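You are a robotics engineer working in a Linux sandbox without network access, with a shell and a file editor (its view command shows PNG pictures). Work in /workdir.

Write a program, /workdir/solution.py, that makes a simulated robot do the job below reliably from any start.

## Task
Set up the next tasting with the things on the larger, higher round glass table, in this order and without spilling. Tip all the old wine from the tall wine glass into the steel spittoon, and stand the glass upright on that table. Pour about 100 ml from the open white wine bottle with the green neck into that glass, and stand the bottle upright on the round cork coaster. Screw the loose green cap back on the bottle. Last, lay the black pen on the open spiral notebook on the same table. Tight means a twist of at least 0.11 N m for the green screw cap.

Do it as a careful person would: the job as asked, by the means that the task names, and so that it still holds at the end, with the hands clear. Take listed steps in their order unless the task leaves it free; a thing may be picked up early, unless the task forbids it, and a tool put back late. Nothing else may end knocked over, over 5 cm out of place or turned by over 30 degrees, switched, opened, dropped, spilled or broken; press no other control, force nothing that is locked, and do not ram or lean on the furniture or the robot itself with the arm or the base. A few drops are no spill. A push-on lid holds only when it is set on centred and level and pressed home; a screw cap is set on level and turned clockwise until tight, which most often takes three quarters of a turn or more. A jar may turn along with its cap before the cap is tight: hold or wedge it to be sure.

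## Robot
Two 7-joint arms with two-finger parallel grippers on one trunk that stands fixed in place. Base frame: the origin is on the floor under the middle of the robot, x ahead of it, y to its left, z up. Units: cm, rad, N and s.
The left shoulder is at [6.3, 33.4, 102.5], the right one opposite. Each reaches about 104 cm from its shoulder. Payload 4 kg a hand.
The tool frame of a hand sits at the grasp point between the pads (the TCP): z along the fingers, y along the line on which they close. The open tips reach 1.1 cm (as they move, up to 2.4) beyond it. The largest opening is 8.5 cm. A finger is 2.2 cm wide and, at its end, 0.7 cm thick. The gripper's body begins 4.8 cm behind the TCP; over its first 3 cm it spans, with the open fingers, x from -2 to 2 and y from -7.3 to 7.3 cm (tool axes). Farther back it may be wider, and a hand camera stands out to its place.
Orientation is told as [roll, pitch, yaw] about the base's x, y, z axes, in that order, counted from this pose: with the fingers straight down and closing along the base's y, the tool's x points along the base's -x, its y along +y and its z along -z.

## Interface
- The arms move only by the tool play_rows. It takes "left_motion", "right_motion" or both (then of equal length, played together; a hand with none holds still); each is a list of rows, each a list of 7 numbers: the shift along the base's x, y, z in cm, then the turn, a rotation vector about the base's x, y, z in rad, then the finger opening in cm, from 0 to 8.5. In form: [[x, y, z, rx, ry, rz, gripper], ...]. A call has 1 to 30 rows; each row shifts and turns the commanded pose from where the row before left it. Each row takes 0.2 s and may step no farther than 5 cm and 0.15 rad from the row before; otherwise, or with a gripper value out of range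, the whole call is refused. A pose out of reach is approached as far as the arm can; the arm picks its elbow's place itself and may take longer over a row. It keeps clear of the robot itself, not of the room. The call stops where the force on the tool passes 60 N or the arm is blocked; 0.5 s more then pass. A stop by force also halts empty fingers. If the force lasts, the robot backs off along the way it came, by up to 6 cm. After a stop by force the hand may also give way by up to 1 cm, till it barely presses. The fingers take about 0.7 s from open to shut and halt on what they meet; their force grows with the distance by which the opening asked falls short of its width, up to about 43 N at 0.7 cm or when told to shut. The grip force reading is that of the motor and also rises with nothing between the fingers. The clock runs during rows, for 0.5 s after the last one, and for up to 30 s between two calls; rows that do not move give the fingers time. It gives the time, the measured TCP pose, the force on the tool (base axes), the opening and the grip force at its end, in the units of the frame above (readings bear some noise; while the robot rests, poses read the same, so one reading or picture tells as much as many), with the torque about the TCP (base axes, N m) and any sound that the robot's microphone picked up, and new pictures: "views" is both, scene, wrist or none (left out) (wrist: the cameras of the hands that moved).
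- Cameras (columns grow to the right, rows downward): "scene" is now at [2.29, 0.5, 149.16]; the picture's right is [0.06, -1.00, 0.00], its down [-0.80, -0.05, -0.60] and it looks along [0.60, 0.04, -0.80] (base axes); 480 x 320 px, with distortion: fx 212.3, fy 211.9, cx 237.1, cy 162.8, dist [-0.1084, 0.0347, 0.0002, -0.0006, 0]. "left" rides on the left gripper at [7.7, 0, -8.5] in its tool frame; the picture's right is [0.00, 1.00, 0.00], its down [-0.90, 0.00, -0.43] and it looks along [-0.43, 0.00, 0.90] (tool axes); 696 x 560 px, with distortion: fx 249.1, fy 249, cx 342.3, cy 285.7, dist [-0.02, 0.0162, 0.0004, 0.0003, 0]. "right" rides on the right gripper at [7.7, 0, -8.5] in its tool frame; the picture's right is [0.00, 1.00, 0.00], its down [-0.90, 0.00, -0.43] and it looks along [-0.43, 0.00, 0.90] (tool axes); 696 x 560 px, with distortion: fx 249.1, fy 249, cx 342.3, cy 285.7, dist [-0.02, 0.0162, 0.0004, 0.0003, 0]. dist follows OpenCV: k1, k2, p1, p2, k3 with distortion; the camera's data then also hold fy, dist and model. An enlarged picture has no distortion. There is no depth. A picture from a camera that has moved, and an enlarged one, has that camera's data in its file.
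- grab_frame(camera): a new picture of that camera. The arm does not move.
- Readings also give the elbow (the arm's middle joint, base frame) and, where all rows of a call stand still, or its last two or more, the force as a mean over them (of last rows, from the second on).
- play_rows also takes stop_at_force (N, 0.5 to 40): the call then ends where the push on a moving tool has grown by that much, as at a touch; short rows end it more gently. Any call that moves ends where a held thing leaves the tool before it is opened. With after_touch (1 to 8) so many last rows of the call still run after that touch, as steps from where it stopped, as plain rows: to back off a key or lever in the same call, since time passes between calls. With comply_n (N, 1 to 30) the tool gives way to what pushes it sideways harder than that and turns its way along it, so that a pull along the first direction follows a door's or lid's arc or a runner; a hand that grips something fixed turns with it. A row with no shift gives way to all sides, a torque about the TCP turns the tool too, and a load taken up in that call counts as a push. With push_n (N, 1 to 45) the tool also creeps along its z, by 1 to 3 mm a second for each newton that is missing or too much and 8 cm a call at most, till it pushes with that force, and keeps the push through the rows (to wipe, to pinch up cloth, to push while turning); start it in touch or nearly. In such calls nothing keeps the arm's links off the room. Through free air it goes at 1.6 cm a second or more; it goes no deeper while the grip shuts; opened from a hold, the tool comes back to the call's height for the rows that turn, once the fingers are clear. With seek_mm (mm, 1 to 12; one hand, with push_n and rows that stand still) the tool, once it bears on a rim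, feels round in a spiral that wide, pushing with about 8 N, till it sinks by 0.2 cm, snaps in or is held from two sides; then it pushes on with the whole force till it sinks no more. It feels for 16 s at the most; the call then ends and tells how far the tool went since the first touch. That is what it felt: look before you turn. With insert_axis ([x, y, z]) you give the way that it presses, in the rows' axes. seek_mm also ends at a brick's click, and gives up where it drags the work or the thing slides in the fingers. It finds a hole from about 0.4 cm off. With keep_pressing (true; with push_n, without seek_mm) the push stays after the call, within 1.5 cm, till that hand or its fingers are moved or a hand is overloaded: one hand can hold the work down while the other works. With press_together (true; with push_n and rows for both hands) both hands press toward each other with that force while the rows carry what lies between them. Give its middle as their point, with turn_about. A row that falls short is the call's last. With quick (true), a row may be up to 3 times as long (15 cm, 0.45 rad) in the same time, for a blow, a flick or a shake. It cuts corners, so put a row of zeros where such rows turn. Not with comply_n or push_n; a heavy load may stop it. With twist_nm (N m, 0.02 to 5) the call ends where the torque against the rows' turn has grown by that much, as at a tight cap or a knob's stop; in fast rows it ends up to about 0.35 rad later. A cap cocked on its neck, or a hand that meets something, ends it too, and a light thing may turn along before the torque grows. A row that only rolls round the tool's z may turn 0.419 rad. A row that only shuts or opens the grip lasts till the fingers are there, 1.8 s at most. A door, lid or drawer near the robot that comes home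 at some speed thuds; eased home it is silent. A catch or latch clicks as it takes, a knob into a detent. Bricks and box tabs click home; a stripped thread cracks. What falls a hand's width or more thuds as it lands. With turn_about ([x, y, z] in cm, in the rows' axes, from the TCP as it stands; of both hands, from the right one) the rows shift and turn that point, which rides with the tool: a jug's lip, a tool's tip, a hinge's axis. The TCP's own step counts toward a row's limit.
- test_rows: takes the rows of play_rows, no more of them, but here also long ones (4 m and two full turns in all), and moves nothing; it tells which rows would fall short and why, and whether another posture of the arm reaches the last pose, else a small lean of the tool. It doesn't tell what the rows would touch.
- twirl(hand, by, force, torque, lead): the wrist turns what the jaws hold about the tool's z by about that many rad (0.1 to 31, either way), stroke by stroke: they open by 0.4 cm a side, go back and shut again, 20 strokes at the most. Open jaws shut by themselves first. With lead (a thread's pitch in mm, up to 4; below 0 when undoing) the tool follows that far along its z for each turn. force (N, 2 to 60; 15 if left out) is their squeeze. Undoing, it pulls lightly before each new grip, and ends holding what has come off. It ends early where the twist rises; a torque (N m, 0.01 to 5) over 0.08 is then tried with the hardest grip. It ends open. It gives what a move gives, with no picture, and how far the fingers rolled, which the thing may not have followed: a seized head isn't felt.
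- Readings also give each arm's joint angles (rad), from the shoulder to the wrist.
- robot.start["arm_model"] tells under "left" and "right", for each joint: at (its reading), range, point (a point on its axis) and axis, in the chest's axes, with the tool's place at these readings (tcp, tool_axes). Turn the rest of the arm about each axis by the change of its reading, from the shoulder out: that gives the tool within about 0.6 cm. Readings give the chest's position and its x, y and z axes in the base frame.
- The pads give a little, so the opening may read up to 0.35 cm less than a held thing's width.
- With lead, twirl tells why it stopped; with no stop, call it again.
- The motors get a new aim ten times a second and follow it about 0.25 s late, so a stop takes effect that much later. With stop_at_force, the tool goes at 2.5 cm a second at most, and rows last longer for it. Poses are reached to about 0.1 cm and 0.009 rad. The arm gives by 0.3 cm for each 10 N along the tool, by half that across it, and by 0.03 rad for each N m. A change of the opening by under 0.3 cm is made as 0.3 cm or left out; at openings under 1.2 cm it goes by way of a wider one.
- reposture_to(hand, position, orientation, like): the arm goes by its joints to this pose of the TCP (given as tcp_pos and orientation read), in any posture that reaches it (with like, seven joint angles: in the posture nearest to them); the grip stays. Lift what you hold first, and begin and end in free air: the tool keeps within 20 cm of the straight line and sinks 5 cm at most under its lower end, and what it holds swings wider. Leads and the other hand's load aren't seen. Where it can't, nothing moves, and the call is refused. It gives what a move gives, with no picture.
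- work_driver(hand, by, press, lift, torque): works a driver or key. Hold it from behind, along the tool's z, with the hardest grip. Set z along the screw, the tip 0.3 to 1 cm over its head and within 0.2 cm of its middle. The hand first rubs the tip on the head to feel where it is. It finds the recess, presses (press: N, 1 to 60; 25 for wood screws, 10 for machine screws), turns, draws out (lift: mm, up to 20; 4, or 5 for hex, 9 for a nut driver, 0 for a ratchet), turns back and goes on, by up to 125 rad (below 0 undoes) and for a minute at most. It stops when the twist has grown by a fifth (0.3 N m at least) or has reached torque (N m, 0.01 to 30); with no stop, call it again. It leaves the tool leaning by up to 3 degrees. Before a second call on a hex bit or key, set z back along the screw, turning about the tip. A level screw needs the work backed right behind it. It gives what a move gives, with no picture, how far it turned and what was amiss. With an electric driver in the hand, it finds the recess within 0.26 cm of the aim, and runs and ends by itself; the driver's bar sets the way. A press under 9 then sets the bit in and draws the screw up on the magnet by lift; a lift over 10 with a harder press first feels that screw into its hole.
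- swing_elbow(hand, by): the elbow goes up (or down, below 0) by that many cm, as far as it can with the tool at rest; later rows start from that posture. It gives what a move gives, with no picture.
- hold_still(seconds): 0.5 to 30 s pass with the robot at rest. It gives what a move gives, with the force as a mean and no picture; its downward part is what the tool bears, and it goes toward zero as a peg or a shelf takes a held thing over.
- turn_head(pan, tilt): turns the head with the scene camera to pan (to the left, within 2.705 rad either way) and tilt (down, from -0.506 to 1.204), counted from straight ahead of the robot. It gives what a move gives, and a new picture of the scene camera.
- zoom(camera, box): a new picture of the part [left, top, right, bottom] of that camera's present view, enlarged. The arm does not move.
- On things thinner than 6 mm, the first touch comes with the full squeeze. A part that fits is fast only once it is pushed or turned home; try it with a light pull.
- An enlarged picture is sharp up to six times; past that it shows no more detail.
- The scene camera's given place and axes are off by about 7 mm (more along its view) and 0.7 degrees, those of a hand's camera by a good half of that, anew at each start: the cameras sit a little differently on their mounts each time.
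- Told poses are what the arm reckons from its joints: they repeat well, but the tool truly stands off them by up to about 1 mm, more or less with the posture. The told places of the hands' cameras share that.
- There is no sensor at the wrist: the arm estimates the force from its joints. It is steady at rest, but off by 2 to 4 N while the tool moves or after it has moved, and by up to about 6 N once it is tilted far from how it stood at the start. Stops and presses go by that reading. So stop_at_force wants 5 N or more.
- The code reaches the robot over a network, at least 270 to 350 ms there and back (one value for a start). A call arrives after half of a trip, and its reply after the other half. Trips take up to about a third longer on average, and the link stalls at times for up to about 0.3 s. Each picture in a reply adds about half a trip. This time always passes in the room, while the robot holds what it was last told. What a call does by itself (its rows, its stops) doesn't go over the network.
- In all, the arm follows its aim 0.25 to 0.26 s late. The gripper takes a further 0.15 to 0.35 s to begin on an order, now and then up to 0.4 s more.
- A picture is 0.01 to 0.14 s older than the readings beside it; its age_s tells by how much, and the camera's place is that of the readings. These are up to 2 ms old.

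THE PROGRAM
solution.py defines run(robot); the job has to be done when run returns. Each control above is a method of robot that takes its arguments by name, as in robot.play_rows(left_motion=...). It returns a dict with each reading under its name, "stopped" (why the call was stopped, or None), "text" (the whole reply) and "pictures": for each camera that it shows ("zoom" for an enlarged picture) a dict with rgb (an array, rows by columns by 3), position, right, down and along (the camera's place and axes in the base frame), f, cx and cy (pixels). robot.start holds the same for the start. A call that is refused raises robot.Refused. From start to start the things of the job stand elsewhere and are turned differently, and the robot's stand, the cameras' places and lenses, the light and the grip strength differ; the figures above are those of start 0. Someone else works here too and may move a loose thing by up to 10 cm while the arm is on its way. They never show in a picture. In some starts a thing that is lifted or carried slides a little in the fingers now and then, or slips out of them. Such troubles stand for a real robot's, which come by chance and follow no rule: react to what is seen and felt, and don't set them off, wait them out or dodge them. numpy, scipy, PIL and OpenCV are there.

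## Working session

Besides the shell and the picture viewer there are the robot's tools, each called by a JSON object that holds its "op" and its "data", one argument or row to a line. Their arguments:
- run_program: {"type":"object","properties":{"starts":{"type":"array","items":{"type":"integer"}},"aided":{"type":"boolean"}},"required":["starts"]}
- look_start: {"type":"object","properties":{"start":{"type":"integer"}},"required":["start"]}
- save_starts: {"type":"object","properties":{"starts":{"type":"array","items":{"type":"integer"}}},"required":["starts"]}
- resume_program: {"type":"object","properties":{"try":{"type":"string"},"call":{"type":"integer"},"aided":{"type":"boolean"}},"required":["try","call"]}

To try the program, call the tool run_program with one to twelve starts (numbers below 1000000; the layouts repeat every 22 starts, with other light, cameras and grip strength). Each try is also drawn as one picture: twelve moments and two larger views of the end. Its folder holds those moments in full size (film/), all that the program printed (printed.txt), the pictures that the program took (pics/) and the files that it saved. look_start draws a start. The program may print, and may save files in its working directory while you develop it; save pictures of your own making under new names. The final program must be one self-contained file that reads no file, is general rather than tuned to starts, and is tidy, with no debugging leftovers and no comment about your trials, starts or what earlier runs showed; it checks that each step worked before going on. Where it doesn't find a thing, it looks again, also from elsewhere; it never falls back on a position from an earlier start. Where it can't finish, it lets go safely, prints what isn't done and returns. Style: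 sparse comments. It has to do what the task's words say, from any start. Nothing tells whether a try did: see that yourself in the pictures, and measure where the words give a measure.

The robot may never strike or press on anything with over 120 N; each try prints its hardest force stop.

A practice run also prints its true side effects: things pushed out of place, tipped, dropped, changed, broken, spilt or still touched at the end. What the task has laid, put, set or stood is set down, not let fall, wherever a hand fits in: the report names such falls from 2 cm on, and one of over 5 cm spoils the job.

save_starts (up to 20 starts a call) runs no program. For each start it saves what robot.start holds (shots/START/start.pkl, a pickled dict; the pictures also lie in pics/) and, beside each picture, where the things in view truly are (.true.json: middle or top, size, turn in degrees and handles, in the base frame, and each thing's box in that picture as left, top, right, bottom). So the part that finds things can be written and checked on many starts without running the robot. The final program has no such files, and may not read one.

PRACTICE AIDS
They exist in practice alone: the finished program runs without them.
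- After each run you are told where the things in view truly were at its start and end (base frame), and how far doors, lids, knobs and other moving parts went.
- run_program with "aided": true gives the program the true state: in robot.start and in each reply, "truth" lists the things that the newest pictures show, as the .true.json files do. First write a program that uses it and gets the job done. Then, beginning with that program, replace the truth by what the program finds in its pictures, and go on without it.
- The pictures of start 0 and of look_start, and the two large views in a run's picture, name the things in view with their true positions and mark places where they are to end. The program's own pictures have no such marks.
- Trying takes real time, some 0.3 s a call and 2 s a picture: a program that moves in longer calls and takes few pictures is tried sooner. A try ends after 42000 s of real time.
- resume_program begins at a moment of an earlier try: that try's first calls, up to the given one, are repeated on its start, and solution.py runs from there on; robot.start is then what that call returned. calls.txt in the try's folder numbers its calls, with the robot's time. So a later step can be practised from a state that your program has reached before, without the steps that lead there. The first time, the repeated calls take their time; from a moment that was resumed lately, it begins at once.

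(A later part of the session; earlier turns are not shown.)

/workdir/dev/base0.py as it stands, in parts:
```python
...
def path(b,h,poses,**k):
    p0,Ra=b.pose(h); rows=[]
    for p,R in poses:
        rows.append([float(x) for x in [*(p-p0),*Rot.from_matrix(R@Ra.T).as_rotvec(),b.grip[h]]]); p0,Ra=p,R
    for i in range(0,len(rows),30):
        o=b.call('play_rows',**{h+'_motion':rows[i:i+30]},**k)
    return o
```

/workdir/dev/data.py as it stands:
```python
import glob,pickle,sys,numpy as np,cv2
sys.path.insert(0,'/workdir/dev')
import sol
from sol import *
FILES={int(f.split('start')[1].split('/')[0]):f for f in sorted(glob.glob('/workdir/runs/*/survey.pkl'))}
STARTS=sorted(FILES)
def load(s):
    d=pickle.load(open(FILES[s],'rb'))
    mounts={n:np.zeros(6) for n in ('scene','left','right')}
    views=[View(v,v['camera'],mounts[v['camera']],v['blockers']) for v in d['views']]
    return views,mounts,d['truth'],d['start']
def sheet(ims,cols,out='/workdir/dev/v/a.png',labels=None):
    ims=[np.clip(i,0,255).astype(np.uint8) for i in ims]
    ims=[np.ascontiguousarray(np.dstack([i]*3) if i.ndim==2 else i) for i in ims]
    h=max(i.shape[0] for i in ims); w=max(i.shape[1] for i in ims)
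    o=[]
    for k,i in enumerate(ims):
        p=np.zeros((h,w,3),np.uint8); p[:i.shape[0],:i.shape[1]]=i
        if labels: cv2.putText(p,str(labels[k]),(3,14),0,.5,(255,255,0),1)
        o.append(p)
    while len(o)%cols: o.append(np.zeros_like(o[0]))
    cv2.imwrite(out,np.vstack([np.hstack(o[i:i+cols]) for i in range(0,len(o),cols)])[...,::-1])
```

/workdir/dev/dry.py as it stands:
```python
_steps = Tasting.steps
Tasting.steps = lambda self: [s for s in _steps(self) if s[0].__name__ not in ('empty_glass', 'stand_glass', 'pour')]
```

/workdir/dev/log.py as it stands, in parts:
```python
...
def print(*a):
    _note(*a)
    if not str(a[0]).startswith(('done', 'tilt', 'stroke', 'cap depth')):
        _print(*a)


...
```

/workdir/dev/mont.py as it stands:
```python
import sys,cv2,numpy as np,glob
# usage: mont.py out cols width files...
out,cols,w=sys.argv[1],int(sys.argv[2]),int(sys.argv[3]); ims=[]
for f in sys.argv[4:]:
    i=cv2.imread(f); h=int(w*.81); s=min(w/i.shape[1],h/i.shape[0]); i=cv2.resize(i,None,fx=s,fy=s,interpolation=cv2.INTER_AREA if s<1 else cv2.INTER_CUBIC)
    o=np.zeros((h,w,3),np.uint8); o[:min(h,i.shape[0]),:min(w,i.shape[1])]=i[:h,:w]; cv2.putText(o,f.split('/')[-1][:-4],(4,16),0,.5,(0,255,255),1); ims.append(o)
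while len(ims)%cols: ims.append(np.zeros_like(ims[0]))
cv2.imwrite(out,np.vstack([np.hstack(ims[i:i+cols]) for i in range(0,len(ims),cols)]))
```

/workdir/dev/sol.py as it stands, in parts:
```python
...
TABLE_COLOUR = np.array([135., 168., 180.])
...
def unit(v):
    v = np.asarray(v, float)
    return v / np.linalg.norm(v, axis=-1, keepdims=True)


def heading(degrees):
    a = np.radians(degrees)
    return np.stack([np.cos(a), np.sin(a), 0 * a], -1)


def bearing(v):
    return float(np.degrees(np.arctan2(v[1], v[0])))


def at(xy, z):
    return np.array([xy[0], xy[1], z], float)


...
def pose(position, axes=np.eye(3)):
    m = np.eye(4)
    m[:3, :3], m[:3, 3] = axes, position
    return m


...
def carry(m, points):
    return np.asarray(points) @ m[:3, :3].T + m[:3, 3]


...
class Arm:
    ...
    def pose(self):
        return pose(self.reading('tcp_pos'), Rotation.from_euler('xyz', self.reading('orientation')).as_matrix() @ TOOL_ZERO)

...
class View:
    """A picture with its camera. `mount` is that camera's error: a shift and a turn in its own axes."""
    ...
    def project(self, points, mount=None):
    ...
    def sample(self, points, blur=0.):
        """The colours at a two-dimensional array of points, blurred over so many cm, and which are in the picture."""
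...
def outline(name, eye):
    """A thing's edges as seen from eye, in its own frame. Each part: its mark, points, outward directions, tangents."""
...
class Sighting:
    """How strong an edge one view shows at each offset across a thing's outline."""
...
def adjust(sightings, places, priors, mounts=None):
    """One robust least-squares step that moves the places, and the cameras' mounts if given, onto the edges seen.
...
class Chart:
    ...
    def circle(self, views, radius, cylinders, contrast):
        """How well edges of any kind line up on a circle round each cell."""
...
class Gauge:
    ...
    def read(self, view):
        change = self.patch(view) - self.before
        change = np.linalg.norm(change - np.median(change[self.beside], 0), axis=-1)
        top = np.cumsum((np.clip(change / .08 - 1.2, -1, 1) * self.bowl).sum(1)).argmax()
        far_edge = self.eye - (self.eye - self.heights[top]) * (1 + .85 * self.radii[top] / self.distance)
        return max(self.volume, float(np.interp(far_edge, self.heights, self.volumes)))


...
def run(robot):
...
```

```bash
cd /workdir; for s in 58 46 51 64; do echo == $s; grep "^#" runs/016_start$s/log.txt | grep -v "watch\|done" | cut -c1-150; done; echo; cut -c1-250 runs/016_start65/log.txt | sed 's/cpu \([0-9.]*\) wall/c\1 w/; s/ q \[.*\] {/ {/' | grep -v "^[0-9]* zoom\|^[0-9]* grab" | sed -n '8,200p' | cut -c1-200
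```

```text
== 58
# begin left the bottle 0
# inspect bottle moved [-0.16, 0.26, 0.0] support [0.64, 39.0] err [-0.19, 0.37]
# begin left a place for the bottle 0
# inspect bottle moved [0.08, -0.28, 0.0] support [0.73, 150.0] err [-0.13, 0.11]
# begin left the cap 21
# inspect cap moved [0.17, 0.03, 0.0] support [0.96, 28.0] err None
# begin left the neck of the bottle 159
# in_hand cap True [[0.059, 0.029, -0.027], [-0.0, -0.0, 0.0]]
# inspect bottle moved [0.11, 0.08, 0.0] support [0.78, 54.0] err [-0.03, 0.2]
# cap depth 1.107089264997569 [-0.9  0.6  9.2]
# stroke 0 depth 1.21 like 0.97 n 4954 f 13.1 m 0.08
# stroke 1 depth 1.37 like 0.96 n 4954 f 14.7 m 0.12
# stroke 2 depth 1.48 like 0.95 n 4954 f 15.7 m 0.1
# trouble cap_bottle 138.6 the left arm did not get there: out of reach
== 46
# begin left the bottle 0
# inspect bottle moved [-0.34, -0.63, 0.0] support [0.5, 32.0] err [-0.13, -0.46]
# begin left a place for the bottle 0
# inspect bottle moved [0.05, 0.43, 0.0] support [0.66, 119.0] err [0.01, 0.1]
# begin left the cap 21
# inspect cap moved [0.06, -0.13, 0.0] support [0.89, 28.0] err None
# begin left the neck of the bottle 159
# in_hand cap True [[0.171, 0.032, 0.005], [-0.0, 0.0, -0.0]]
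# inspect bottle moved [0.29, 0.13, 0.0] support [0.73, 55.0] err [0.3, 0.22]
# cap depth 1.1243513827754015 [-0.5  1.9 11.2]
# stroke 0 depth 1.27 like 0.95 n 5031 f 15.5 m -0.02
# stroke 1 depth 1.39 like 0.95 n 5031 f 14.8 m -0.08
# stroke 2 depth 1.49 like 0.92 n 5031 f 14.7 m -0.08
# trouble cap_bottle 141.1 the left arm did not get there: out of reach
== 51
# begin left the bottle 0
# inspect bottle moved [-0.16, 0.26, 0.0] support [0.85, 20.0] err [-0.22, 0.36]
# begin left a place for the bottle 0
# inspect bottle moved [0.08, -0.29, 0.0] support [0.83, 126.0] err [-0.07, 0.07]
# begin left the cap 21
# inspect cap moved [0.02, -0.07, 0.0] support [0.93, 28.0] err None
# begin left the neck of the bottle 159
# in_hand cap True [[-0.012, 0.225, 0.008], [0.0, -0.0, -0.0]]
# inspect bottle moved [0.07, 0.13, 0.0] support [0.82, 55.0] err [0.0, 0.21]
# cap depth 1.061351800778354 [ 0.6 -1.6 -1.3]
# stroke 0 depth 1.40 like 0.95 n 4830 f 13.2 m 0.05
# stroke 1 depth 1.71 like 0.96 n 4830 f 11.7 m -0.05
# stroke 2 depth 2.12 like 0.97 n 4830 f 13.9 m -0.08
# trouble cap_bottle 143.5 the left arm did not get there: out of reach
== 64
# begin left the bottle 0
# inspect bottle moved [0.0, 0.05, 0.0] support [0.61, 28.0] err [0.11, -0.03]
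# begin left a place for the bottle 1
# inspect bottle moved [0.07, -0.08, 0.0] support [0.76, 140.0] err [0.08, -0.07]
# begin left the cap 21
# inspect cap moved [0.01, -0.09, 0.0] support [0.96, 28.0] err None
# begin left the neck of the bottle 159
# in_hand cap True [[-0.054, -0.209, -0.008], [0.0, 0.0, -0.0]]
# inspect bottle moved [0.04, -0.03, 0.0] support [0.71, 55.0] err [0.12, -0.11]
# cap depth 1.087459905450416 [-0.9  0.4  2. ]
# stroke 0 depth 1.25 like 0.94 n 5400 f 14.5 m 0.09
# stroke 1 depth 1.47 like 0.84 n 5400 f 13.9 m 0.05
# stroke 2 depth 1.65 like 0.85 n 5400 f 15.8 m 0.02
# trouble cap_bottle 143.2 the left arm did not get there: out of reach

14 play_rows c0.2 w 2.7 t 30.9 left rows 10 p [49.84,32.89,109.28] o [0.0,0.0,-3.14] f [-0.1,0.1,0.9] m [0.01,-0.01,0.1] g 8.52 {}
15 reposture_to c0.0 w 4.5 t 36.4 left rows 0 p [67.83,57.78,121.54] o [-1.12,0.68,2.23] f [-2.0,-3.4,-2.8] m [0.46,-0.59,0.36] g 8.52 {'hand': 'left'}
16 reposture_to c0.0 w 4.7 t 41.7 left rows 0 p [47.16,31.22,106.49] o [-1.37,1.28,0.88] f [1.1,-1.5,0.9] m [0.07,0.12,0.16] g 8.52 {'hand': 'left'}
17 test_rows c0.1 w 0.5 t 41.7  {}
18 play_rows c0.0 w 2.5 t 45.2 left rows 11 p [50.13,31.17,77.89] o [-1.92,1.56,-0.03] f [1.6,0.1,1.6] m [0.25,0.0,-0.14] g 8.52 {}
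# begin left the bottle 0
# inspect bottle moved [-0.39, 0.16, 0.0] support [0.82, 22.0] err [-0.38, 0.32]
20 play_rows c0.0 w 2.6 t 48.7 left rows 10 p [52.49,22.73,77.9] o [-1.67,1.57,0.22] f [-0.8,1.6,2.0] m [0.22,0.13,0.15] g 8.52 {}
21 play_rows c0.0 w 2.8 t 50.7 left rows 1 p [52.57,22.85,77.97] o [-1.4,1.57,0.48] f [2.2,2.7,2.1] m [0.26,0.13,0.09] g 7.16 {}
22 play_rows c0.0 w 2.5 t 52.4 left rows 4 p [52.2,23.34,79.37] o [-1.06,1.57,0.82] f [1.6,1.9,-9.5] m [0.18,0.08,-0.33] g 7.16 {}
# watch {} lost set() err {'glass': [-0.08, 0.06], 'spittoon': [-0.05, 0.08], 'coaster': [-0.02, 0.14], 'pen': [0.43, -1.01]}
26 test_rows c0.8 w 1.6 t 52.4  {}
27 play_rows c0.0 w 5.0 t 58.7 left rows 13 p [48.81,8.92,80.97] o [-1.44,1.57,0.45] f [1.1,-0.6,-6.4] m [0.7,0.18,0.11] g 7.16 {}
# begin left a place for the bottle 0
30 play_rows c0.0 w 5.6 t 63.5 left rows 19 p [48.82,8.99,78.54] o [0.22,1.57,2.11] f [1.3,0.0,-5.1] m [0.38,0.09,0.06] g 7.16 {'stop_at_force': 7} STOP stopped in row 14 (left hand): the force on the
31 play_rows c0.0 w 2.7 t 65.3 left rows 1 p [48.73,8.97,78.51] o [-1.92,1.56,-0.04] f [0.7,0.6,1.9] m [0.3,0.01,0.14] g 8.52 {}
32 play_rows c0.0 w 1.9 t 67.4 left rows 6 p [45.94,17.54,78.52] o [-1.86,1.56,0.02] f [0.7,0.7,2.4] m [0.46,-0.08,-0.07] g 8.52 {}
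# inspect bottle moved [0.13, -0.37, 0.0] support [0.7, 142.0] err [-0.08, 0.08]
# done stand_bottle 67.4
# watch {} lost set() err {'glass': [-0.08, 0.06], 'spittoon': [-0.05, 0.08], 'bottle': [-0.08, 0.08], 'coaster': [-0.11, 0.01], 'pen': [0.43, -1.01]}
39 play_rows c0.2 w 2.9 t 74.1 left rows 11 p [47.1,31.13,106.43] o [-1.38,1.27,0.87] f [0.0,-2.4,0.3] m [0.14,-0.06,0.15] g 5.2 {}
40 reposture_to c0.0 w 3.5 t 79.4 left rows 0 p [67.86,57.75,121.53] o [-1.12,0.68,2.22] f [0.2,-1.5,-0.5] m [0.2,-0.16,0.32] g 5.2 {'hand': 'left'}
41 reposture_to c0.0 w 4.3 t 84.9 left rows 0 p [49.78,32.88,109.26] o [0.0,0.0,-3.14] f [0.3,-1.5,-0.5] m [0.15,0.03,0.06] g 5.2 {'hand': 'left'}
42 test_rows c0.1 w 0.5 t 84.9  {}
43 play_rows c0.0 w 3.1 t 89.2 left rows 14 p [63.97,21.72,74.65] o [-0.0,-0.0,3.14] f [1.3,0.8,-0.1] m [-0.16,0.08,0.14] g 5.2 {}
# begin left the cap 21
# inspect cap moved [-0.02, -0.17, 0.0] support [0.93, 28.0] err None
45 play_rows c0.0 w 2.5 t 92.6 left rows 10 p [63.99,21.52,68.7] o [-0.0,-0.0,3.14] f [1.7,-0.6,1.1] m [-0.02,0.1,0.29] g 5.2 {}
46 play_rows c0.0 w 2.6 t 94.7 left rows 1 p [63.98,21.51,68.72] o [-0.0,-0.0,3.14] f [1.6,-0.6,1.0] m [0.0,0.08,0.3] g 3.16 {}
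47 play_rows c0.0 w 2.3 t 96.6 left rows 5 p [63.9,21.53,71.67] o [-0.0,-0.0,3.14] f [1.5,0.2,0.5] m [-0.07,0.18,-0.16] g 3.16 {}
48 test_rows c0.5 w 0.9 t 96.6  {}
49 play_rows c0.0 w 5.6 t 102.5 left rows 21 p [48.94,8.64,102.67] o [-0.0,-0.0,-2.1] f [2.2,-0.7,0.5] m [-0.01,0.38,0.21] g 3.16 {}
# begin left the neck of the bottle 159
# in_hand cap True [[0.006, 0.114, -0.004], [0.0, -0.0, 0.0]]
# inspect bottle moved [0.2, 0.14, 0.0] support [0.76, 55.0] err [0.12, 0.22]
52 play_rows c0.0 w 2.4 t 105.6 left rows 5 p [49.16,8.63,101.07] o [-0.0,-0.0,-2.1] f [2.6,-1.6,0.1] m [0.1,0.36,0.21] g 3.16 {}
53 play_rows c0.0 w 6.5 t 109.0 left rows 21 p [49.21,8.58,100.67] o [-0.0,-0.0,-2.1] f [0.9,-2.4,-0.7] m [0.29,0.11,0.26] g 3.16 {'stop_at_force': 10} STOP stopped in row 13 (left hand): the force on
# cap depth 0.05401621634126741 [ 0.9 -2.4 -0.7]
54 play_rows c0.0 w 44.2 t 126.5 left rows 5 p [49.14,8.58,100.65] o [0.0,-0.01,-2.11] f [1.5,-1.4,7.5] m [0.19,0.12,0.13] g 3.16 {'push_n': 10, 'seek_mm': 4}
# cap depth 0.07486279930066075 [ 1.5 -1.4  7.5]
55 play_rows c0.0 w 3.7 t 128.4 left rows 5 p [49.03,8.69,103.28] o [-0.0,-0.01,-2.11] f [1.9,-0.2,-1.6] m [-0.07,0.19,0.0] g 3.16 {}
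# trouble cap_bottle 128.4 the cap did not go onto the neck
56 test_rows c0.4 w 1.2 t 128.4  {}
57 play_rows c0.0 w 1.8 t 130.2 left rows 1 p [49.05,8.7,102.28] o [-0.0,0.0,-2.09] f [1.4,-1.4,-2.1] m [0.16,0.14,0.25] g 3.16 {}
# begin left the neck of the bottle 159
# in_hand cap True [[0.025, 0.009, 0.024], [0.0, -0.0, 0.0]]
# inspect bottle moved [-0.0, 0.01, 0.0] support [0.71, 55.0] err [0.12, 0.23]
60 play_rows c0.0 w 3.7 t 133.2 left rows 5 p [48.99,8.66,100.69] o [-0.0,0.0,-2.09] f [0.9,0.5,-0.6] m [-0.12,0.02,0.14] g 3.16 {}
61 play_rows c0.0 w 5.8 t 135.8 left rows 21 p [49.08,8.61,100.69] o [-0.0,0.0,-2.09] f [0.7,-0.4,0.8] m [-0.09,-0.09,0.09] g 3.16 {'stop_at_force': 10} STOP stopped in row 8 (left hand): the force on
# cap depth 0.009331845377047898 [ 0.7 -0.4  0.8]
62 play_rows c0.0 w 24.9 t 146.4 left rows 5 p [48.72,8.64,99.66] o [-0.0,0.01,-2.09] f [0.5,0.8,-0.2] m [-0.18,0.06,0.2] g 3.16 {'push_n': 10, 'seek_mm': 4} STOP stopped in row 5 (left hand): it sank
# trouble cap_bottle 146.4 the left arm did not get there: stopped in row 5 (left hand): it sank and bears again, or is held from two sides; the commanded pose is now the measured one
63 test_rows c0.4 w 1.5 t 146.4  {}
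64 play_rows c0.0 w 4.0 t 149.2 left rows 1 p [49.07,8.66,102.6] o [0.0,-0.0,-2.1] f [1.9,0.8,1.0] m [-0.14,0.17,0.28] g 3.16 {}
# begin left the neck of the bottle 159
# in_hand cap True [[0.003, -0.02, 0.005], [-0.0, 0.0, 0.0]]
# inspect bottle moved [0.51, -0.32, 0.0] support [0.67, 54.0] err [0.13, 0.21]
67 play_rows c0.0 w 4.1 t 153.0 left rows 5 p [49.66,8.4,101.08] o [0.0,-0.0,-2.1] f [1.3,0.7,0.3] m [-0.23,0.1,0.19] g 3.16 {}
68 play_rows c0.0 w 5.4 t 156.1 left rows 21 p [49.68,8.32,100.68] o [-0.0,-0.0,-2.1] f [1.2,-0.8,0.0] m [0.0,0.19,0.19] g 3.16 {'stop_at_force': 10} STOP stopped in row 11 (left hand): the force on t
# cap depth 0.015038245552190688 [ 1.2 -0.8  0. ]
69 play_rows c0.0 w 36.1 t 173.0 left rows 5 p [49.66,8.32,99.61] o [0.0,0.0,-2.12] f [0.3,2.8,0.4] m [-0.55,-0.08,0.18] g 3.16 {'push_n': 10, 'seek_mm': 4} STOP stopped in row 5 (left hand): it sank 
# trouble cap_bottle 173.0 the left arm did not get there: stopped in row 5 (left hand): it sank and bears again, or is held from two sides; the commanded pose is now the measured one
70 test_rows c0.4 w 1.5 t 173.0  {}
71 play_rows c0.0 w 2.4 t 175.1 left rows 1 p [49.67,8.32,103.04] o [0.0,-0.0,-2.1] f [1.3,0.1,0.7] m [-0.18,0.17,0.1] g 3.16 {}
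# begin left the neck of the bottle 159
# in_hand cap True [[-0.027, 0.174, -0.038], [-0.0, 0.0, -0.0]]
# inspect bottle moved [0.32, -0.47, 0.0] support [0.65, 54.0] err [0.15, 0.15]
74 play_rows c0.0 w 3.1 t 178.1 left rows 5 p [50.01,7.72,101.12] o [0.0,-0.01,-2.1] f [-0.9,-1.6,0.0] m [0.15,-0.21,0.28] g 3.16 {}
75 play_rows c0.0 w 10.3 t 183.7 left rows 21 p [50.05,7.6,99.63] o [0.0,-0.01,-2.1] f [-0.5,-0.6,0.1] m [-0.01,-0.24,0.19] g 3.16 {'stop_at_force': 10} STOP stopped in row 21 (left hand): the force o
# cap depth 1.1032225881536988 [-0.5 -0.6  0.1]
78 play_rows c0.0 w 10.2 t 189.1 left rows 14 p [49.98,7.57,99.5] o [0.0,0.01,2.62] f [-1.5,-1.4,14.1] m [0.3,0.04,0.1] g 3.16 {'push_n': 15}
# stroke 0 depth 1.23 like 0.97 n 5400 f 14.1 m 0.1
81 play_rows c0.0 w 10.9 t 194.5 left rows 14 p [50.03,7.73,99.4] o [-0.01,0.0,1.04] f [0.8,-0.5,14.6] m [0.26,0.08,0.14] g 3.16 {'push_n': 15}
# stroke 1 depth 1.33 like 0.92 n 5400 f 14.6 m 0.14
84 play_rows c0.0 w 8.5 t 199.8 left rows 14 p [50.07,7.61,99.29] o [-0.01,-0.01,-0.52] f [-0.1,-0.5,15.0] m [0.08,0.02,0.17] g 3.16 {'push_n': 15}
# stroke 2 depth 1.44 like 0.95 n 5400 f 15.0 m 0.17
87 play_rows c0.0 w 2.3 t 202.1 left rows 1 p [50.05,7.66,99.29] o [-0.01,-0.01,-0.52] f [1.1,-0.5,8.0] m [-0.07,-0.15,0.12] g 3.16 {}
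88 play_rows c0.0 w 2.8 t 204.0 left rows 1 p [50.07,7.63,99.3] o [-0.01,-0.01,-0.53] f [0.2,-0.3,-0.1] m [-0.04,-0.09,0.16] g 4.35 {}
89 play_rows c0.0 w 4.2 t 209.1 left rows 18 p [49.96,7.66,98.81] o [0.02,-0.01,-2.1] f [1.1,-0.3,-0.4] m [-0.02,0.1,0.22] g 4.35 {}
90 play_rows c0.0 w 1.0 t 210.2 left rows 1 p [49.96,7.74,99.18] o [0.02,-0.01,-2.1] f [-0.1,1.2,-1.0] m [-0.14,-0.03,0.07] g 4.35 {}
91 play_rows c0.0 w 1.1 t 211.7 left rows 1 p [49.97,7.74,99.19] o [0.02,-0.01,-2.1] f [0.0,1.3,-1.1] m [-0.16,-0.03,0.07] g 5.24 {}
92 play_rows c0.0 w 1.4 t 213.7 left rows 5 p [49.96,7.72,105.21] o [0.02,-0.01,-2.1] f [2.2,-1.0,0.0] m [0.04,0.34,0.02] g 5.24 {}
# trouble cap_bottle 213.7 the left arm did not get there: out of reach
# done cap_bottle 213.7
# Stopped because the left arm did not get there: out of reach. Not done: screwing the cap on; laying the pen on the notebook; seeing that the spittoon is in its place; taking the hands away.
93 play_rows c0.0 w 2.1 t 216.8 left rows 11 p [49.78,32.97,109.24] o [0.0,0.0,-3.14] f [1.4,0.6,0.1] m [-0.15,0.01,0.18] g 5.24 {}
94 play_rows c0.0 w 2.1 t 219.7 right rows 10 p [49.77,-32.86,109.19] o [0.0,0.0,-3.14] f [-0.6,-0.6,-0.2] m [-0.03,-0.22,-0.05] g 8.52 {}
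```

```bash
cd /workdir; ls runs/016_start65/ runs/016_start65/pics | head -80 | tr '\n' ' '; sed -n 50,56p runs/016_start65/calls.txt | cut -c1-200; grep -v "^[0-9]* zoom\|^[0-9]* grab" runs/016_start63/log.txt | sed 's/cpu \([0-9.]*\) wall/c\1 w/; s/ q \[.*\] {/ {/' | cut -c1-200 | sed -n '6,50p'
```

```text
runs/016_start65/: calls.txt film film.png log.txt pics printed.txt solution.py  runs/016_start65/pics: 000_left.json 000_left.png 000_right.json 000_right.png 000_scene.json 000_scene.png 001_zoom.json 001_zoom.png 002_zoom.json 002_zoom.png 003_zoom.json 003_zoom.png 010_zoom.json 010_zoom.png 011_zoom.json 011_zoom.png 012_zoom.json 012_zoom.png 013_zoom.json 013_zoom.png 015_zoom.json 015_zoom.png 016_zoom.json 016_zoom.png 024_zoom.json 024_zoom.png 029_zoom.json 029_zoom.png 030_left.json 030_left.png 031_zoom.json 031_zoom.png 035_zoom.json 035_zoom.png 037_zoom.json 037_zoom.png 042_zoom.json 042_zoom.png 043_zoom.json 043_zoom.png 044_zoom.json 044_zoom.png 045_zoom.json 045_zoom.png 046_left.json 046_left.png 047_zoom.json 047_zoom.png 056_zoom.json 056_zoom.png 064_zoom.json 064_zoom.png 065_zoom.json 065_zoom.png 074_zoom.json 074_zoom.png 075_zoom.json 075_zoom.png 083_zoom.json 083_zoom.png 084_zoom.json 084_zoom.png 092_zoom.json 092_zoom.png 093_zoom.json 093_zoom.png 097_zoom.json 097_zoom.png 098_zoom.json 098_zoom.png 50 103.0 s zoom
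51 103.5 s zoom
52 105.6 s play_rows
53 109.0 s play_rows
54 126.5 s play_rows
55 128.4 s play_rows
56 129.2 s test_rows
# watch {} lost set() err {'glass': [-0.04, 0.05], 'spittoon': [-0.01, 0.02], 'bottle': [-0.01, 0.15], 'coaster': [0.11, 0.04], 'pen': [-0.54, 0.6]}
14 test_rows c0.3 w 0.6 t 19.3  {}
15 play_rows c0.0 w 2.4 t 30.0 right rows 9 p [61.5,-16.12,94.94] o [0.02,-0.08,1.57] f [0.2,1.7,-0.4] m [-0.16,-0.06,0.06] g 2.96 {}
# begin right the spittoon 0
# inspect spittoon moved [0.14, -0.2, 0.53] support [0.65, 83.0] err [-0.04, -0.09]
17 play_rows c0.0 w 2.3 t 33.3 right rows 9 p [61.11,-15.37,86.56] o [-0.0,-0.08,1.57] f [-0.3,0.7,1.3] m [-0.04,-0.13,-0.04] g 2.96 {}
18 play_rows c0.0 w 2.3 t 35.0 right rows 1 p [61.07,-15.43,86.63] o [0.01,-0.08,1.57] f [-1.0,0.8,2.0] m [-0.07,0.27,0.0] g 0.7 {}
19 play_rows c0.0 w 3.0 t 36.9 right rows 5 p [61.13,-15.39,88.74] o [-0.0,-0.08,1.57] f [0.4,0.2,-6.1] m [-0.21,-0.39,0.03] g 0.7 {}
20 test_rows c0.5 w 1.0 t 36.9  {}
21 play_rows c0.0 w 1.5 t 38.9 right rows 1 p [64.01,-16.64,88.23] o [0.01,-0.0,1.57] f [0.4,0.7,-5.3] m [-0.06,-0.19,-0.19] g 0.7 {}
# begin right a place for the spittoon 46
22 play_rows c0.0 w 3.9 t 41.6 right rows 19 p [64.01,-16.72,86.38] o [0.02,0.0,1.57] f [-0.4,0.2,-3.4] m [-0.2,-0.15,0.07] g 0.7 {'stop_at_force': 7} STOP stopped in row 10 (right hand): the force on
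23 play_rows c0.0 w 2.9 t 43.3 right rows 14 p [64.1,-16.67,86.33] o [0.02,0.0,1.57] f [-0.3,0.6,-3.7] m [-0.08,-0.18,0.09] g 0.7 {'stop_at_force': 7} STOP stopped in row 4 (right hand): the force on 
24 play_rows c0.0 w 2.1 t 44.9 right rows 1 p [64.0,-16.68,86.36] o [0.01,0.0,1.57] f [-0.4,0.1,0.2] m [0.03,0.06,0.0] g 2.96 {}
25 play_rows c0.0 w 1.7 t 46.9 right rows 6 p [64.19,-16.77,95.38] o [0.01,0.0,1.57] f [0.4,1.2,-0.6] m [-0.25,-0.14,0.01] g 2.96 {}
# inspect spittoon moved [0.29, -0.04, 0.24] support [0.78, 162.0] err [-0.07, 0.04]
# done clear_coaster 46.9
# watch {} lost set() err {'glass': [-0.04, 0.05], 'spittoon': [-0.07, 0.04], 'bottle': [-0.01, 0.15], 'coaster': [0.11, 0.04], 'pen': [-0.54, 0.6]}
31 play_rows c0.2 w 2.5 t 52.3 left rows 10 p [49.86,32.86,109.25] o [0.0,0.0,-3.14] f [0.0,1.6,-0.5] m [-0.24,-0.11,0.15] g 8.51 {}
32 reposture_to c0.0 w 4.1 t 57.8 left rows 0 p [67.85,57.79,121.6] o [-1.12,0.68,2.23] f [-1.8,1.5,-2.6] m [0.12,-0.51,-0.2] g 8.51 {'hand': 'left'}
33 reposture_to c0.0 w 4.6 t 63.1 left rows 0 p [47.15,31.2,106.42] o [-1.37,1.28,0.88] f [-0.9,-0.6,-1.7] m [0.02,0.07,-0.07] g 8.51 {'hand': 'left'}
34 test_rows c0.0 w 0.5 t 63.1  {}
35 play_rows c0.0 w 2.8 t 66.8 left rows 12 p [34.98,18.32,78.08] o [-2.94,1.57,-1.06] f [-1.9,0.6,1.3] m [0.49,0.36,-0.01] g 8.51 {}
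# begin left the bottle 1
# inspect bottle moved [-0.16, 0.3, 0.0] support [0.64, 28.0] err [-0.17, 0.45]
37 play_rows c0.0 w 2.5 t 70.1 left rows 10 p [37.68,10.1,78.04] o [-2.79,1.57,-0.91] f [-2.0,-0.6,1.3] m [0.16,0.22,0.01] g 8.51 {}
38 play_rows c0.0 w 2.7 t 72.0 left rows 1 p [37.67,10.11,78.06] o [-2.45,1.57,-0.57] f [-1.2,-1.7,1.6] m [-0.09,0.36,0.11] g 7.18 {}
39 play_rows c0.0 w 2.4 t 73.6 left rows 4 p [37.25,10.65,79.49] o [-1.17,1.57,0.71] f [-0.7,-0.5,-9.0] m [0.32,0.24,-0.1] g 7.18 {}
# watch {} lost set() err {'glass': [-0.04, 0.05], 'spittoon': [-0.07, 0.04], 'coaster': [0.11, 0.04], 'pen': [-0.54, 0.6]}
43 test_rows c0.8 w 1.5 t 73.6  {}
44 play_rows c0.0 w 5.1 t 79.5 left rows 13 p [53.14,-6.69,81.2] o [2.39,1.57,-1.73] f [-2.5,0.6,-9.5] m [0.19,0.29,0.0] g 7.18 {}
# begin left a place for the bottle 29
46 play_rows c0.0 w 6.7 t 83.6 left rows 19 p [53.15,-6.68,78.66] o [-3.07,1.57,-0.91] f [-2.3,-1.5,-5.8] m [0.34,0.36,0.41] g 7.18 {'stop_at_force': 7} STOP stopped in row 14 (left hand): the force o
47 play_rows c0.0 w 2.7 t 85.0 left rows 1 p [53.17,-6.68,78.69] o [-3.07,1.57,-0.91] f [-3.3,-1.2,0.7] m [-0.06,0.15,0.34] g 8.51 {}
48 play_rows c0.0 w 2.5 t 87.1 left rows 6 p [48.1,0.78,78.61] o [3.05,1.57,-1.07] f [-2.2,-0.3,0.6] m [0.19,0.39,0.15] g 8.51 {}
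# inspect bottle moved [0.15, -0.33, 0.0] support [0.78, 91.0] err [-0.13, 0.14]
# done stand_bottle 87.1
# watch {} lost set() err {'glass': [-0.04, 0.05], 'spittoon': [-0.07, 0.04], 'bottle': [-0.13, 0.14], 'coaster': [-0.07, 0.13], 'pen': [-0.54, 0.6]}
54 play_rows c0.2 w 4.4 t 93.4 left rows 14 p [47.1,31.2,106.4] o [-1.38,1.28,0.86] f [-1.7,-1.6,-0.3] m [0.04,-0.04,0.47] g 5.25 {}
55 reposture_to c0.0 w 5.3 t 98.2 left rows 0 p [67.88,57.82,121.51] o [-1.12,0.68,2.23] f [-1.4,-1.0,-2.9] m [0.24,-0.53,0.15] g 5.25 {'hand': 'left'}
56 reposture_to c0.0 w 6.6 t 103.7 left rows 0 p [49.83,32.83,109.25] o [-0.0,0.0,3.14] f [-0.4,-0.5,-0.7] m [0.03,0.03,0.09] g 5.25 {'hand': 'left'}
57 test_rows c0.1 w 0.6 t 103.7  {}
58 play_rows c0.0 w 4.6 t 108.0 left rows 15 p [53.99,6.68,74.61] o [0.0,-0.0,-2.79] f [0.2,-0.2,-0.2] m [-0.13,-0.15,-0.03] g 5.25 {}
# begin left the cap 21
# inspect cap moved [-0.07, -0.01, 0.0] support [0.89, 28.0] err None
```

```bash
cd /workdir
python3 dev/mont.py dev/v/a.png 4 400 runs/016_start65/pics/064_zoom.png runs/016_start65/pics/065_zoom.png runs/016_start65/pics/074_zoom.png runs/016_start65/pics/075_zoom.png runs/016_start65/pics/092_zoom.png runs/016_start65/pics/093_zoom.png runs/016_start65/pics/097_zoom.png runs/016_start65/pics/098_zoom.png
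```

```text
(no output)
```

View /workdir/dev/v/a.png

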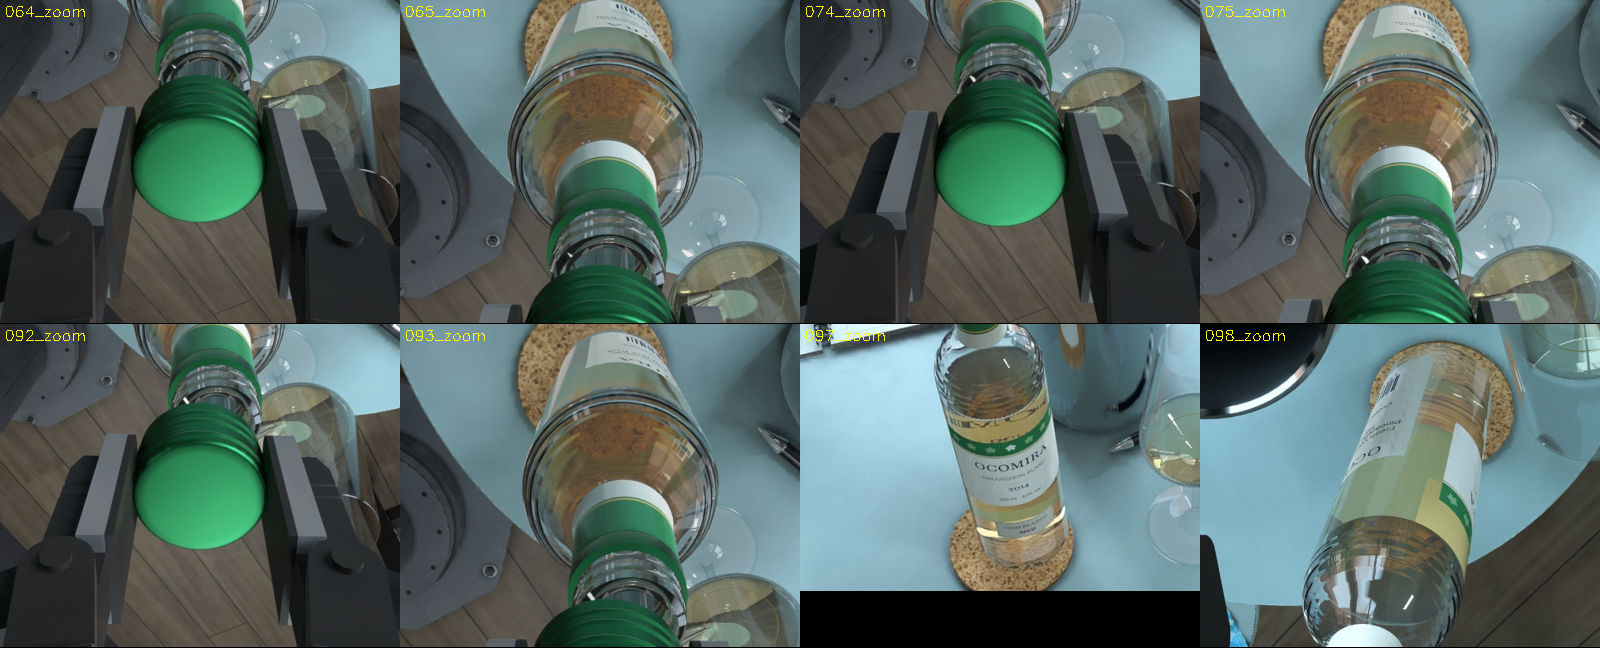

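```bash
cd /workdir/dev; cat ../runs/016_start65/pics/065_zoom.json; echo; cat > pic.py <<'E'
from data import *
import json
def pic(run,name,camera='left',mount=None):
    b=f'/workdir/runs/{run}/pics/{name}'; j=json.load(open(b+'.json'))
    rgb=cv2.imread(b+'.png')[...,::-1].copy()
    j=j.get('camera',j) if isinstance(j.get('camera'),dict) else j
    p=dict(j,rgb=rgb)
    v=View(p,camera,np.zeros(6) if mount is None else mount,np.array([[0,0,-99.,0]])); v.table_colour=TABLE_COLOUR
    return v
def overlay(v,name,place,im=None,k=1,col=(255,0,0)):
    im=cv2.resize(v.rgb.astype(np.uint8),None,fx=k,fy=k) if im is None else im
    for part in outline(name,carry(np.linalg.inv(place),v.position)):
        if len(part[1]):
            for u in v.project(carry(place,part[1])): cv2.circle(im,(int((u[0]+.5)*k),int((u[1]+.5)*k)),1,col,-1)
    return im
E
python3 - <<'E'
import sys; sys.path.insert(0,'/workdir/dev')
from pic import *
a,b=pic('016_start65','064_zoom'),pic('016_start65','065_zoom')
P={'cap':pose((48.9,8.75,99.97)),'bottle':pose((49.1,8.8,66.6))}
for r in (1,.6,.4,.3,.3):
    adjust([Sighting(a,'cap',P['cap'],r,())],P,{'cap':(P['cap'],(.5,.5,0,0,0,0))})
    adjust([Sighting(b,'bottle',P['bottle'],r,())],P,{'bottle':(P['bottle'],(.5,.5,0,0,0,0))})
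print({k:v[:3,3].round(2) for k,v in P.items()})
sheet([overlay(a,'bottle',P['bottle'],overlay(a,'cap',P['cap'])),overlay(b,'bottle',P['bottle'])],2)
E
```

```text
{"position": [52.76, 15.27, 111.07], "right": [0.8605, -0.5094, -0.0051], "down": [-0.4577, -0.7774, 0.4314], "along": [-0.2237, -0.3689, -0.9021], "f": 1120.9, "cx": 344.8, "cy": 428.9, "age_s": 0.054}
{'cap': array([49.07,  9.11, 99.97]), 'bottle': array([49.27,  9.09, 66.6 ])}
```

View /workdir/dev/v/a.png

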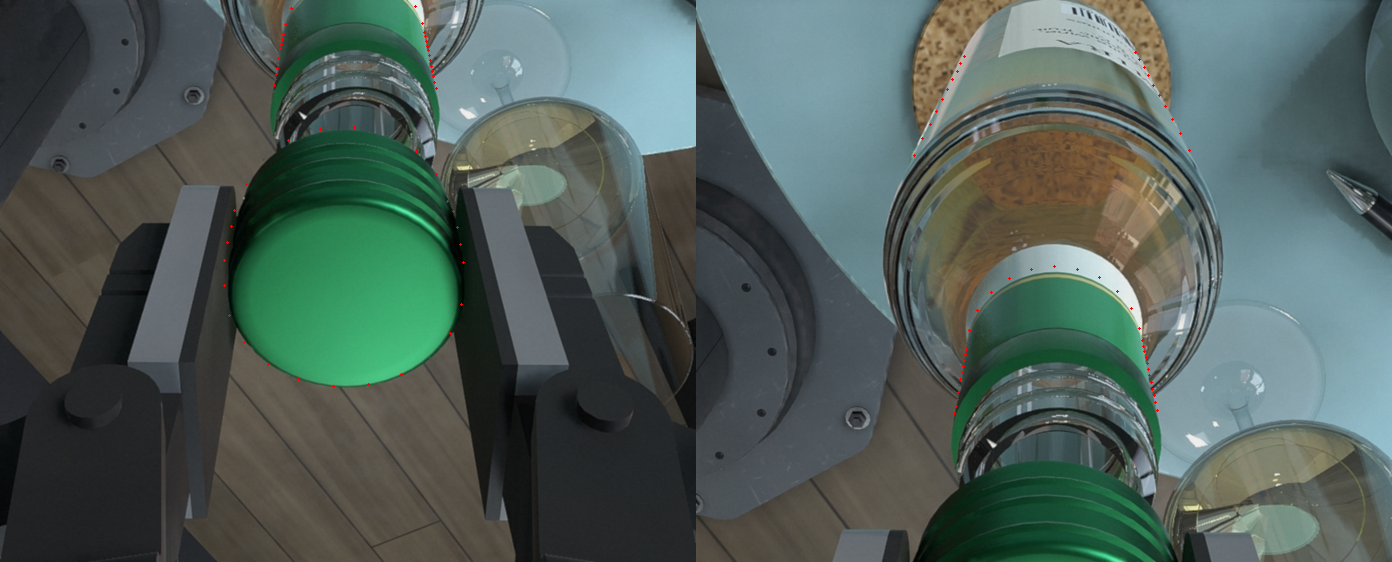

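```bash
cd /workdir/dev; cat > n1.py <<'E'
from pic import *
import re,os
from scipy.optimize import least_squares
def pairs(run):
    L=open(f'/workdir/runs/{run}/log.txt').read().split('\n'); out=[]
    files=sorted(f[:-4] for f in os.listdir(f'/workdir/runs/{run}/pics') if f.endswith('.png'))
    zs=[l for l in L if re.match(r'\d+ (zoom|grab)',l)]; files=files[3:]
    k=0
    for i,l in enumerate(L):
        if re.match(r'\d+ (zoom|grab)',l): k+=1
        if l.startswith('# in_hand cap'):
            tcp=[x for x in L[:i] if ' left rows' in x][-1]; p=eval(re.search(r' p (\S+)',tcp).group(1))
            out.append((files[k-1],files[k],np.array(p)))
    return out
def ringfit(v,c,r,z,side,sign,reach=.25,span=75):
    for it in range(3):
        b=bearing(v.position-at(c,0))+(0 if side>0 else 180); A=np.arange(-span,span+1,5.)+b
        off=np.arange(-reach,reach,.01); P=at(c,z)+heading(A)[:,None]*(r+off)[None,:,None]
        col,ins=v.sample(P); g=np.log(col[...,1]+12)-np.log(np.maximum(col[...,0],col[...,2])+12)
        d=sign*(g[:,:-6]-g[:,6:]); k=d.argmax(1); ok=(d.max(1)>.08)&ins.all(1)
        E=(at(c,z)+heading(A)*(r+off[k+3])[:,None])[ok]
        f=least_squares(lambda p:np.hypot(E[:,0]-p[0],E[:,1]-p[1])-p[2],[*c,r],loss='cauchy',f_scale=.02); c,r=f.x[:2],f.x[2]; reach=.15
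    return c,r,ok.sum(),np.median(abs(f.fun))
if __name__=='__main__':
  for run in sorted(os.listdir('/workdir/runs')):
    if run.startswith('016') and os.path.exists(f'/workdir/runs/{run}/log.txt'):
        for fa,fb,p in pairs(run):
            a,b=pic(run,fa),pic(run,fb); ax=unit(at(a.position-p,0))[:2]; M=np.array([ax,[-ax[1],ax[0]]])
            P={'cap':pose(at(p,p[2]-2.7)),'bottle':pose(at(p,66.6))}
            for r in (1,.6,.4,.3,.3):
                adjust([Sighting(a,'cap',P['cap'],r,())],P,{'cap':(P['cap'],(.5,.5,0,0,0,0))})
                adjust([Sighting(b,'bottle',P['bottle'],r,())],P,{'bottle':(P['bottle'],(.5,.5,0,0,0,0))})
            cb,cc=P['bottle'][:2,3],P['cap'][:2,3]
            s=f'{run[-2:]} cap-tcp {(M@(cc-p[:2])).round(2)}'
            for n,v,c,r,z,side,sign in (('A',b,cb,1.45,93.1,1,1),('B',b,cb,1.45,96.7,1,-1),('top',a,cc,1.55,p[2]-.95,-1,1),('bot',a,cc,1.55,p[2]-2.7,1,1)):
                c2,r2,k,e=ringfit(v,c,r,z,side,sign,span=75 if n!='top' else 95); s+=f' | {n} {(M@(c2-c)).round(2)} r{r2:.2f} n{k} e{e:.3f}'
            print(s)
E
python3 n1.py
```

```text
45 cap-tcp [-0.2  0.3] | A [ 0.08 -0.01] r1.48 n26 e0.001 | B [0.13 0.01] r1.34 n31 e0.009 | top [-0.06  0.07] r1.46 n39 e0.008 | bot [0.01 0.06] r1.42 n31 e0.009
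46 cap-tcp [0.19 0.18] | A [-0.04  0.01] r1.52 n25 e0.002 | B [-0.06 -0.02] r1.36 n31 e0.009 | top [-0.08 -0.01] r1.56 n39 e0.001 | bot [ 0.05 -0.01] r1.49 n30 e0.011
51 cap-tcp [-0.17  0.15] | A [0.44 0.17] r1.13 n13 e0.019 | B [-0.16  0.01] r1.52 n26 e0.002 | top [-0.32 -0.19] r1.73 n39 e0.005 | bot [-0.07 -0.2 ] r1.68 n31 e0.008
58 cap-tcp [-0.62 -0.11] | A [-0.02 -0.02] r1.48 n31 e0.009 | B [-0.   -0.01] r1.33 n31 e0.002 | top [-0.05 -0.01] r1.52 n39 e0.010 | bot [ 0.05 -0.01] r1.47 n31 e0.009
64 cap-tcp [-0.34 -0.06] | A [-0.12 -0.  ] r1.55 n31 e0.003 | B [-0.12  0.02] r1.40 n31 e0.009 | top [-0.06 -0.07] r1.56 n39 e0.001 | bot [ 0.02 -0.08] r1.57 n31 e0.009
65 cap-tcp [0.47 0.12] | A [-0.12  0.02] r1.52 n31 e0.006 | B [-0.11  0.  ] r1.34 n31 e0.008 | top [-0.05 -0.03] r1.49 n39 e0.001 | bot [ 0.   -0.03] r1.47 n31 e0.006
65 cap-tcp [0.45 0.12] | A [-0.13  0.01] r1.51 n31 e0.002 | B [-0.11  0.  ] r1.33 n31 e0.008 | top [-0.05 -0.03] r1.50 n39 e0.001 | bot [ 0.01 -0.03] r1.48 n31 e0.008
65 cap-tcp [0.43 0.07] | A [-0.01  0.01] r1.51 n27 e0.010 | B [ 0.02 -0.  ] r1.33 n31 e0.009 | top [-0.03 -0.  ] r1.49 n39 e0.010 | bot [ 0.04 -0.01] r1.46 n30 e0.010
65 cap-tcp [0.6  0.11] | A [-0.06  0.01] r1.51 n27 e0.008 | B [-0.04 -0.  ] r1.33 n31 e0.010 | top [-0.04  0.01] r1.47 n39 e0.001 | bot [0.01 0.01] r1.44 n31 e0.006
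```

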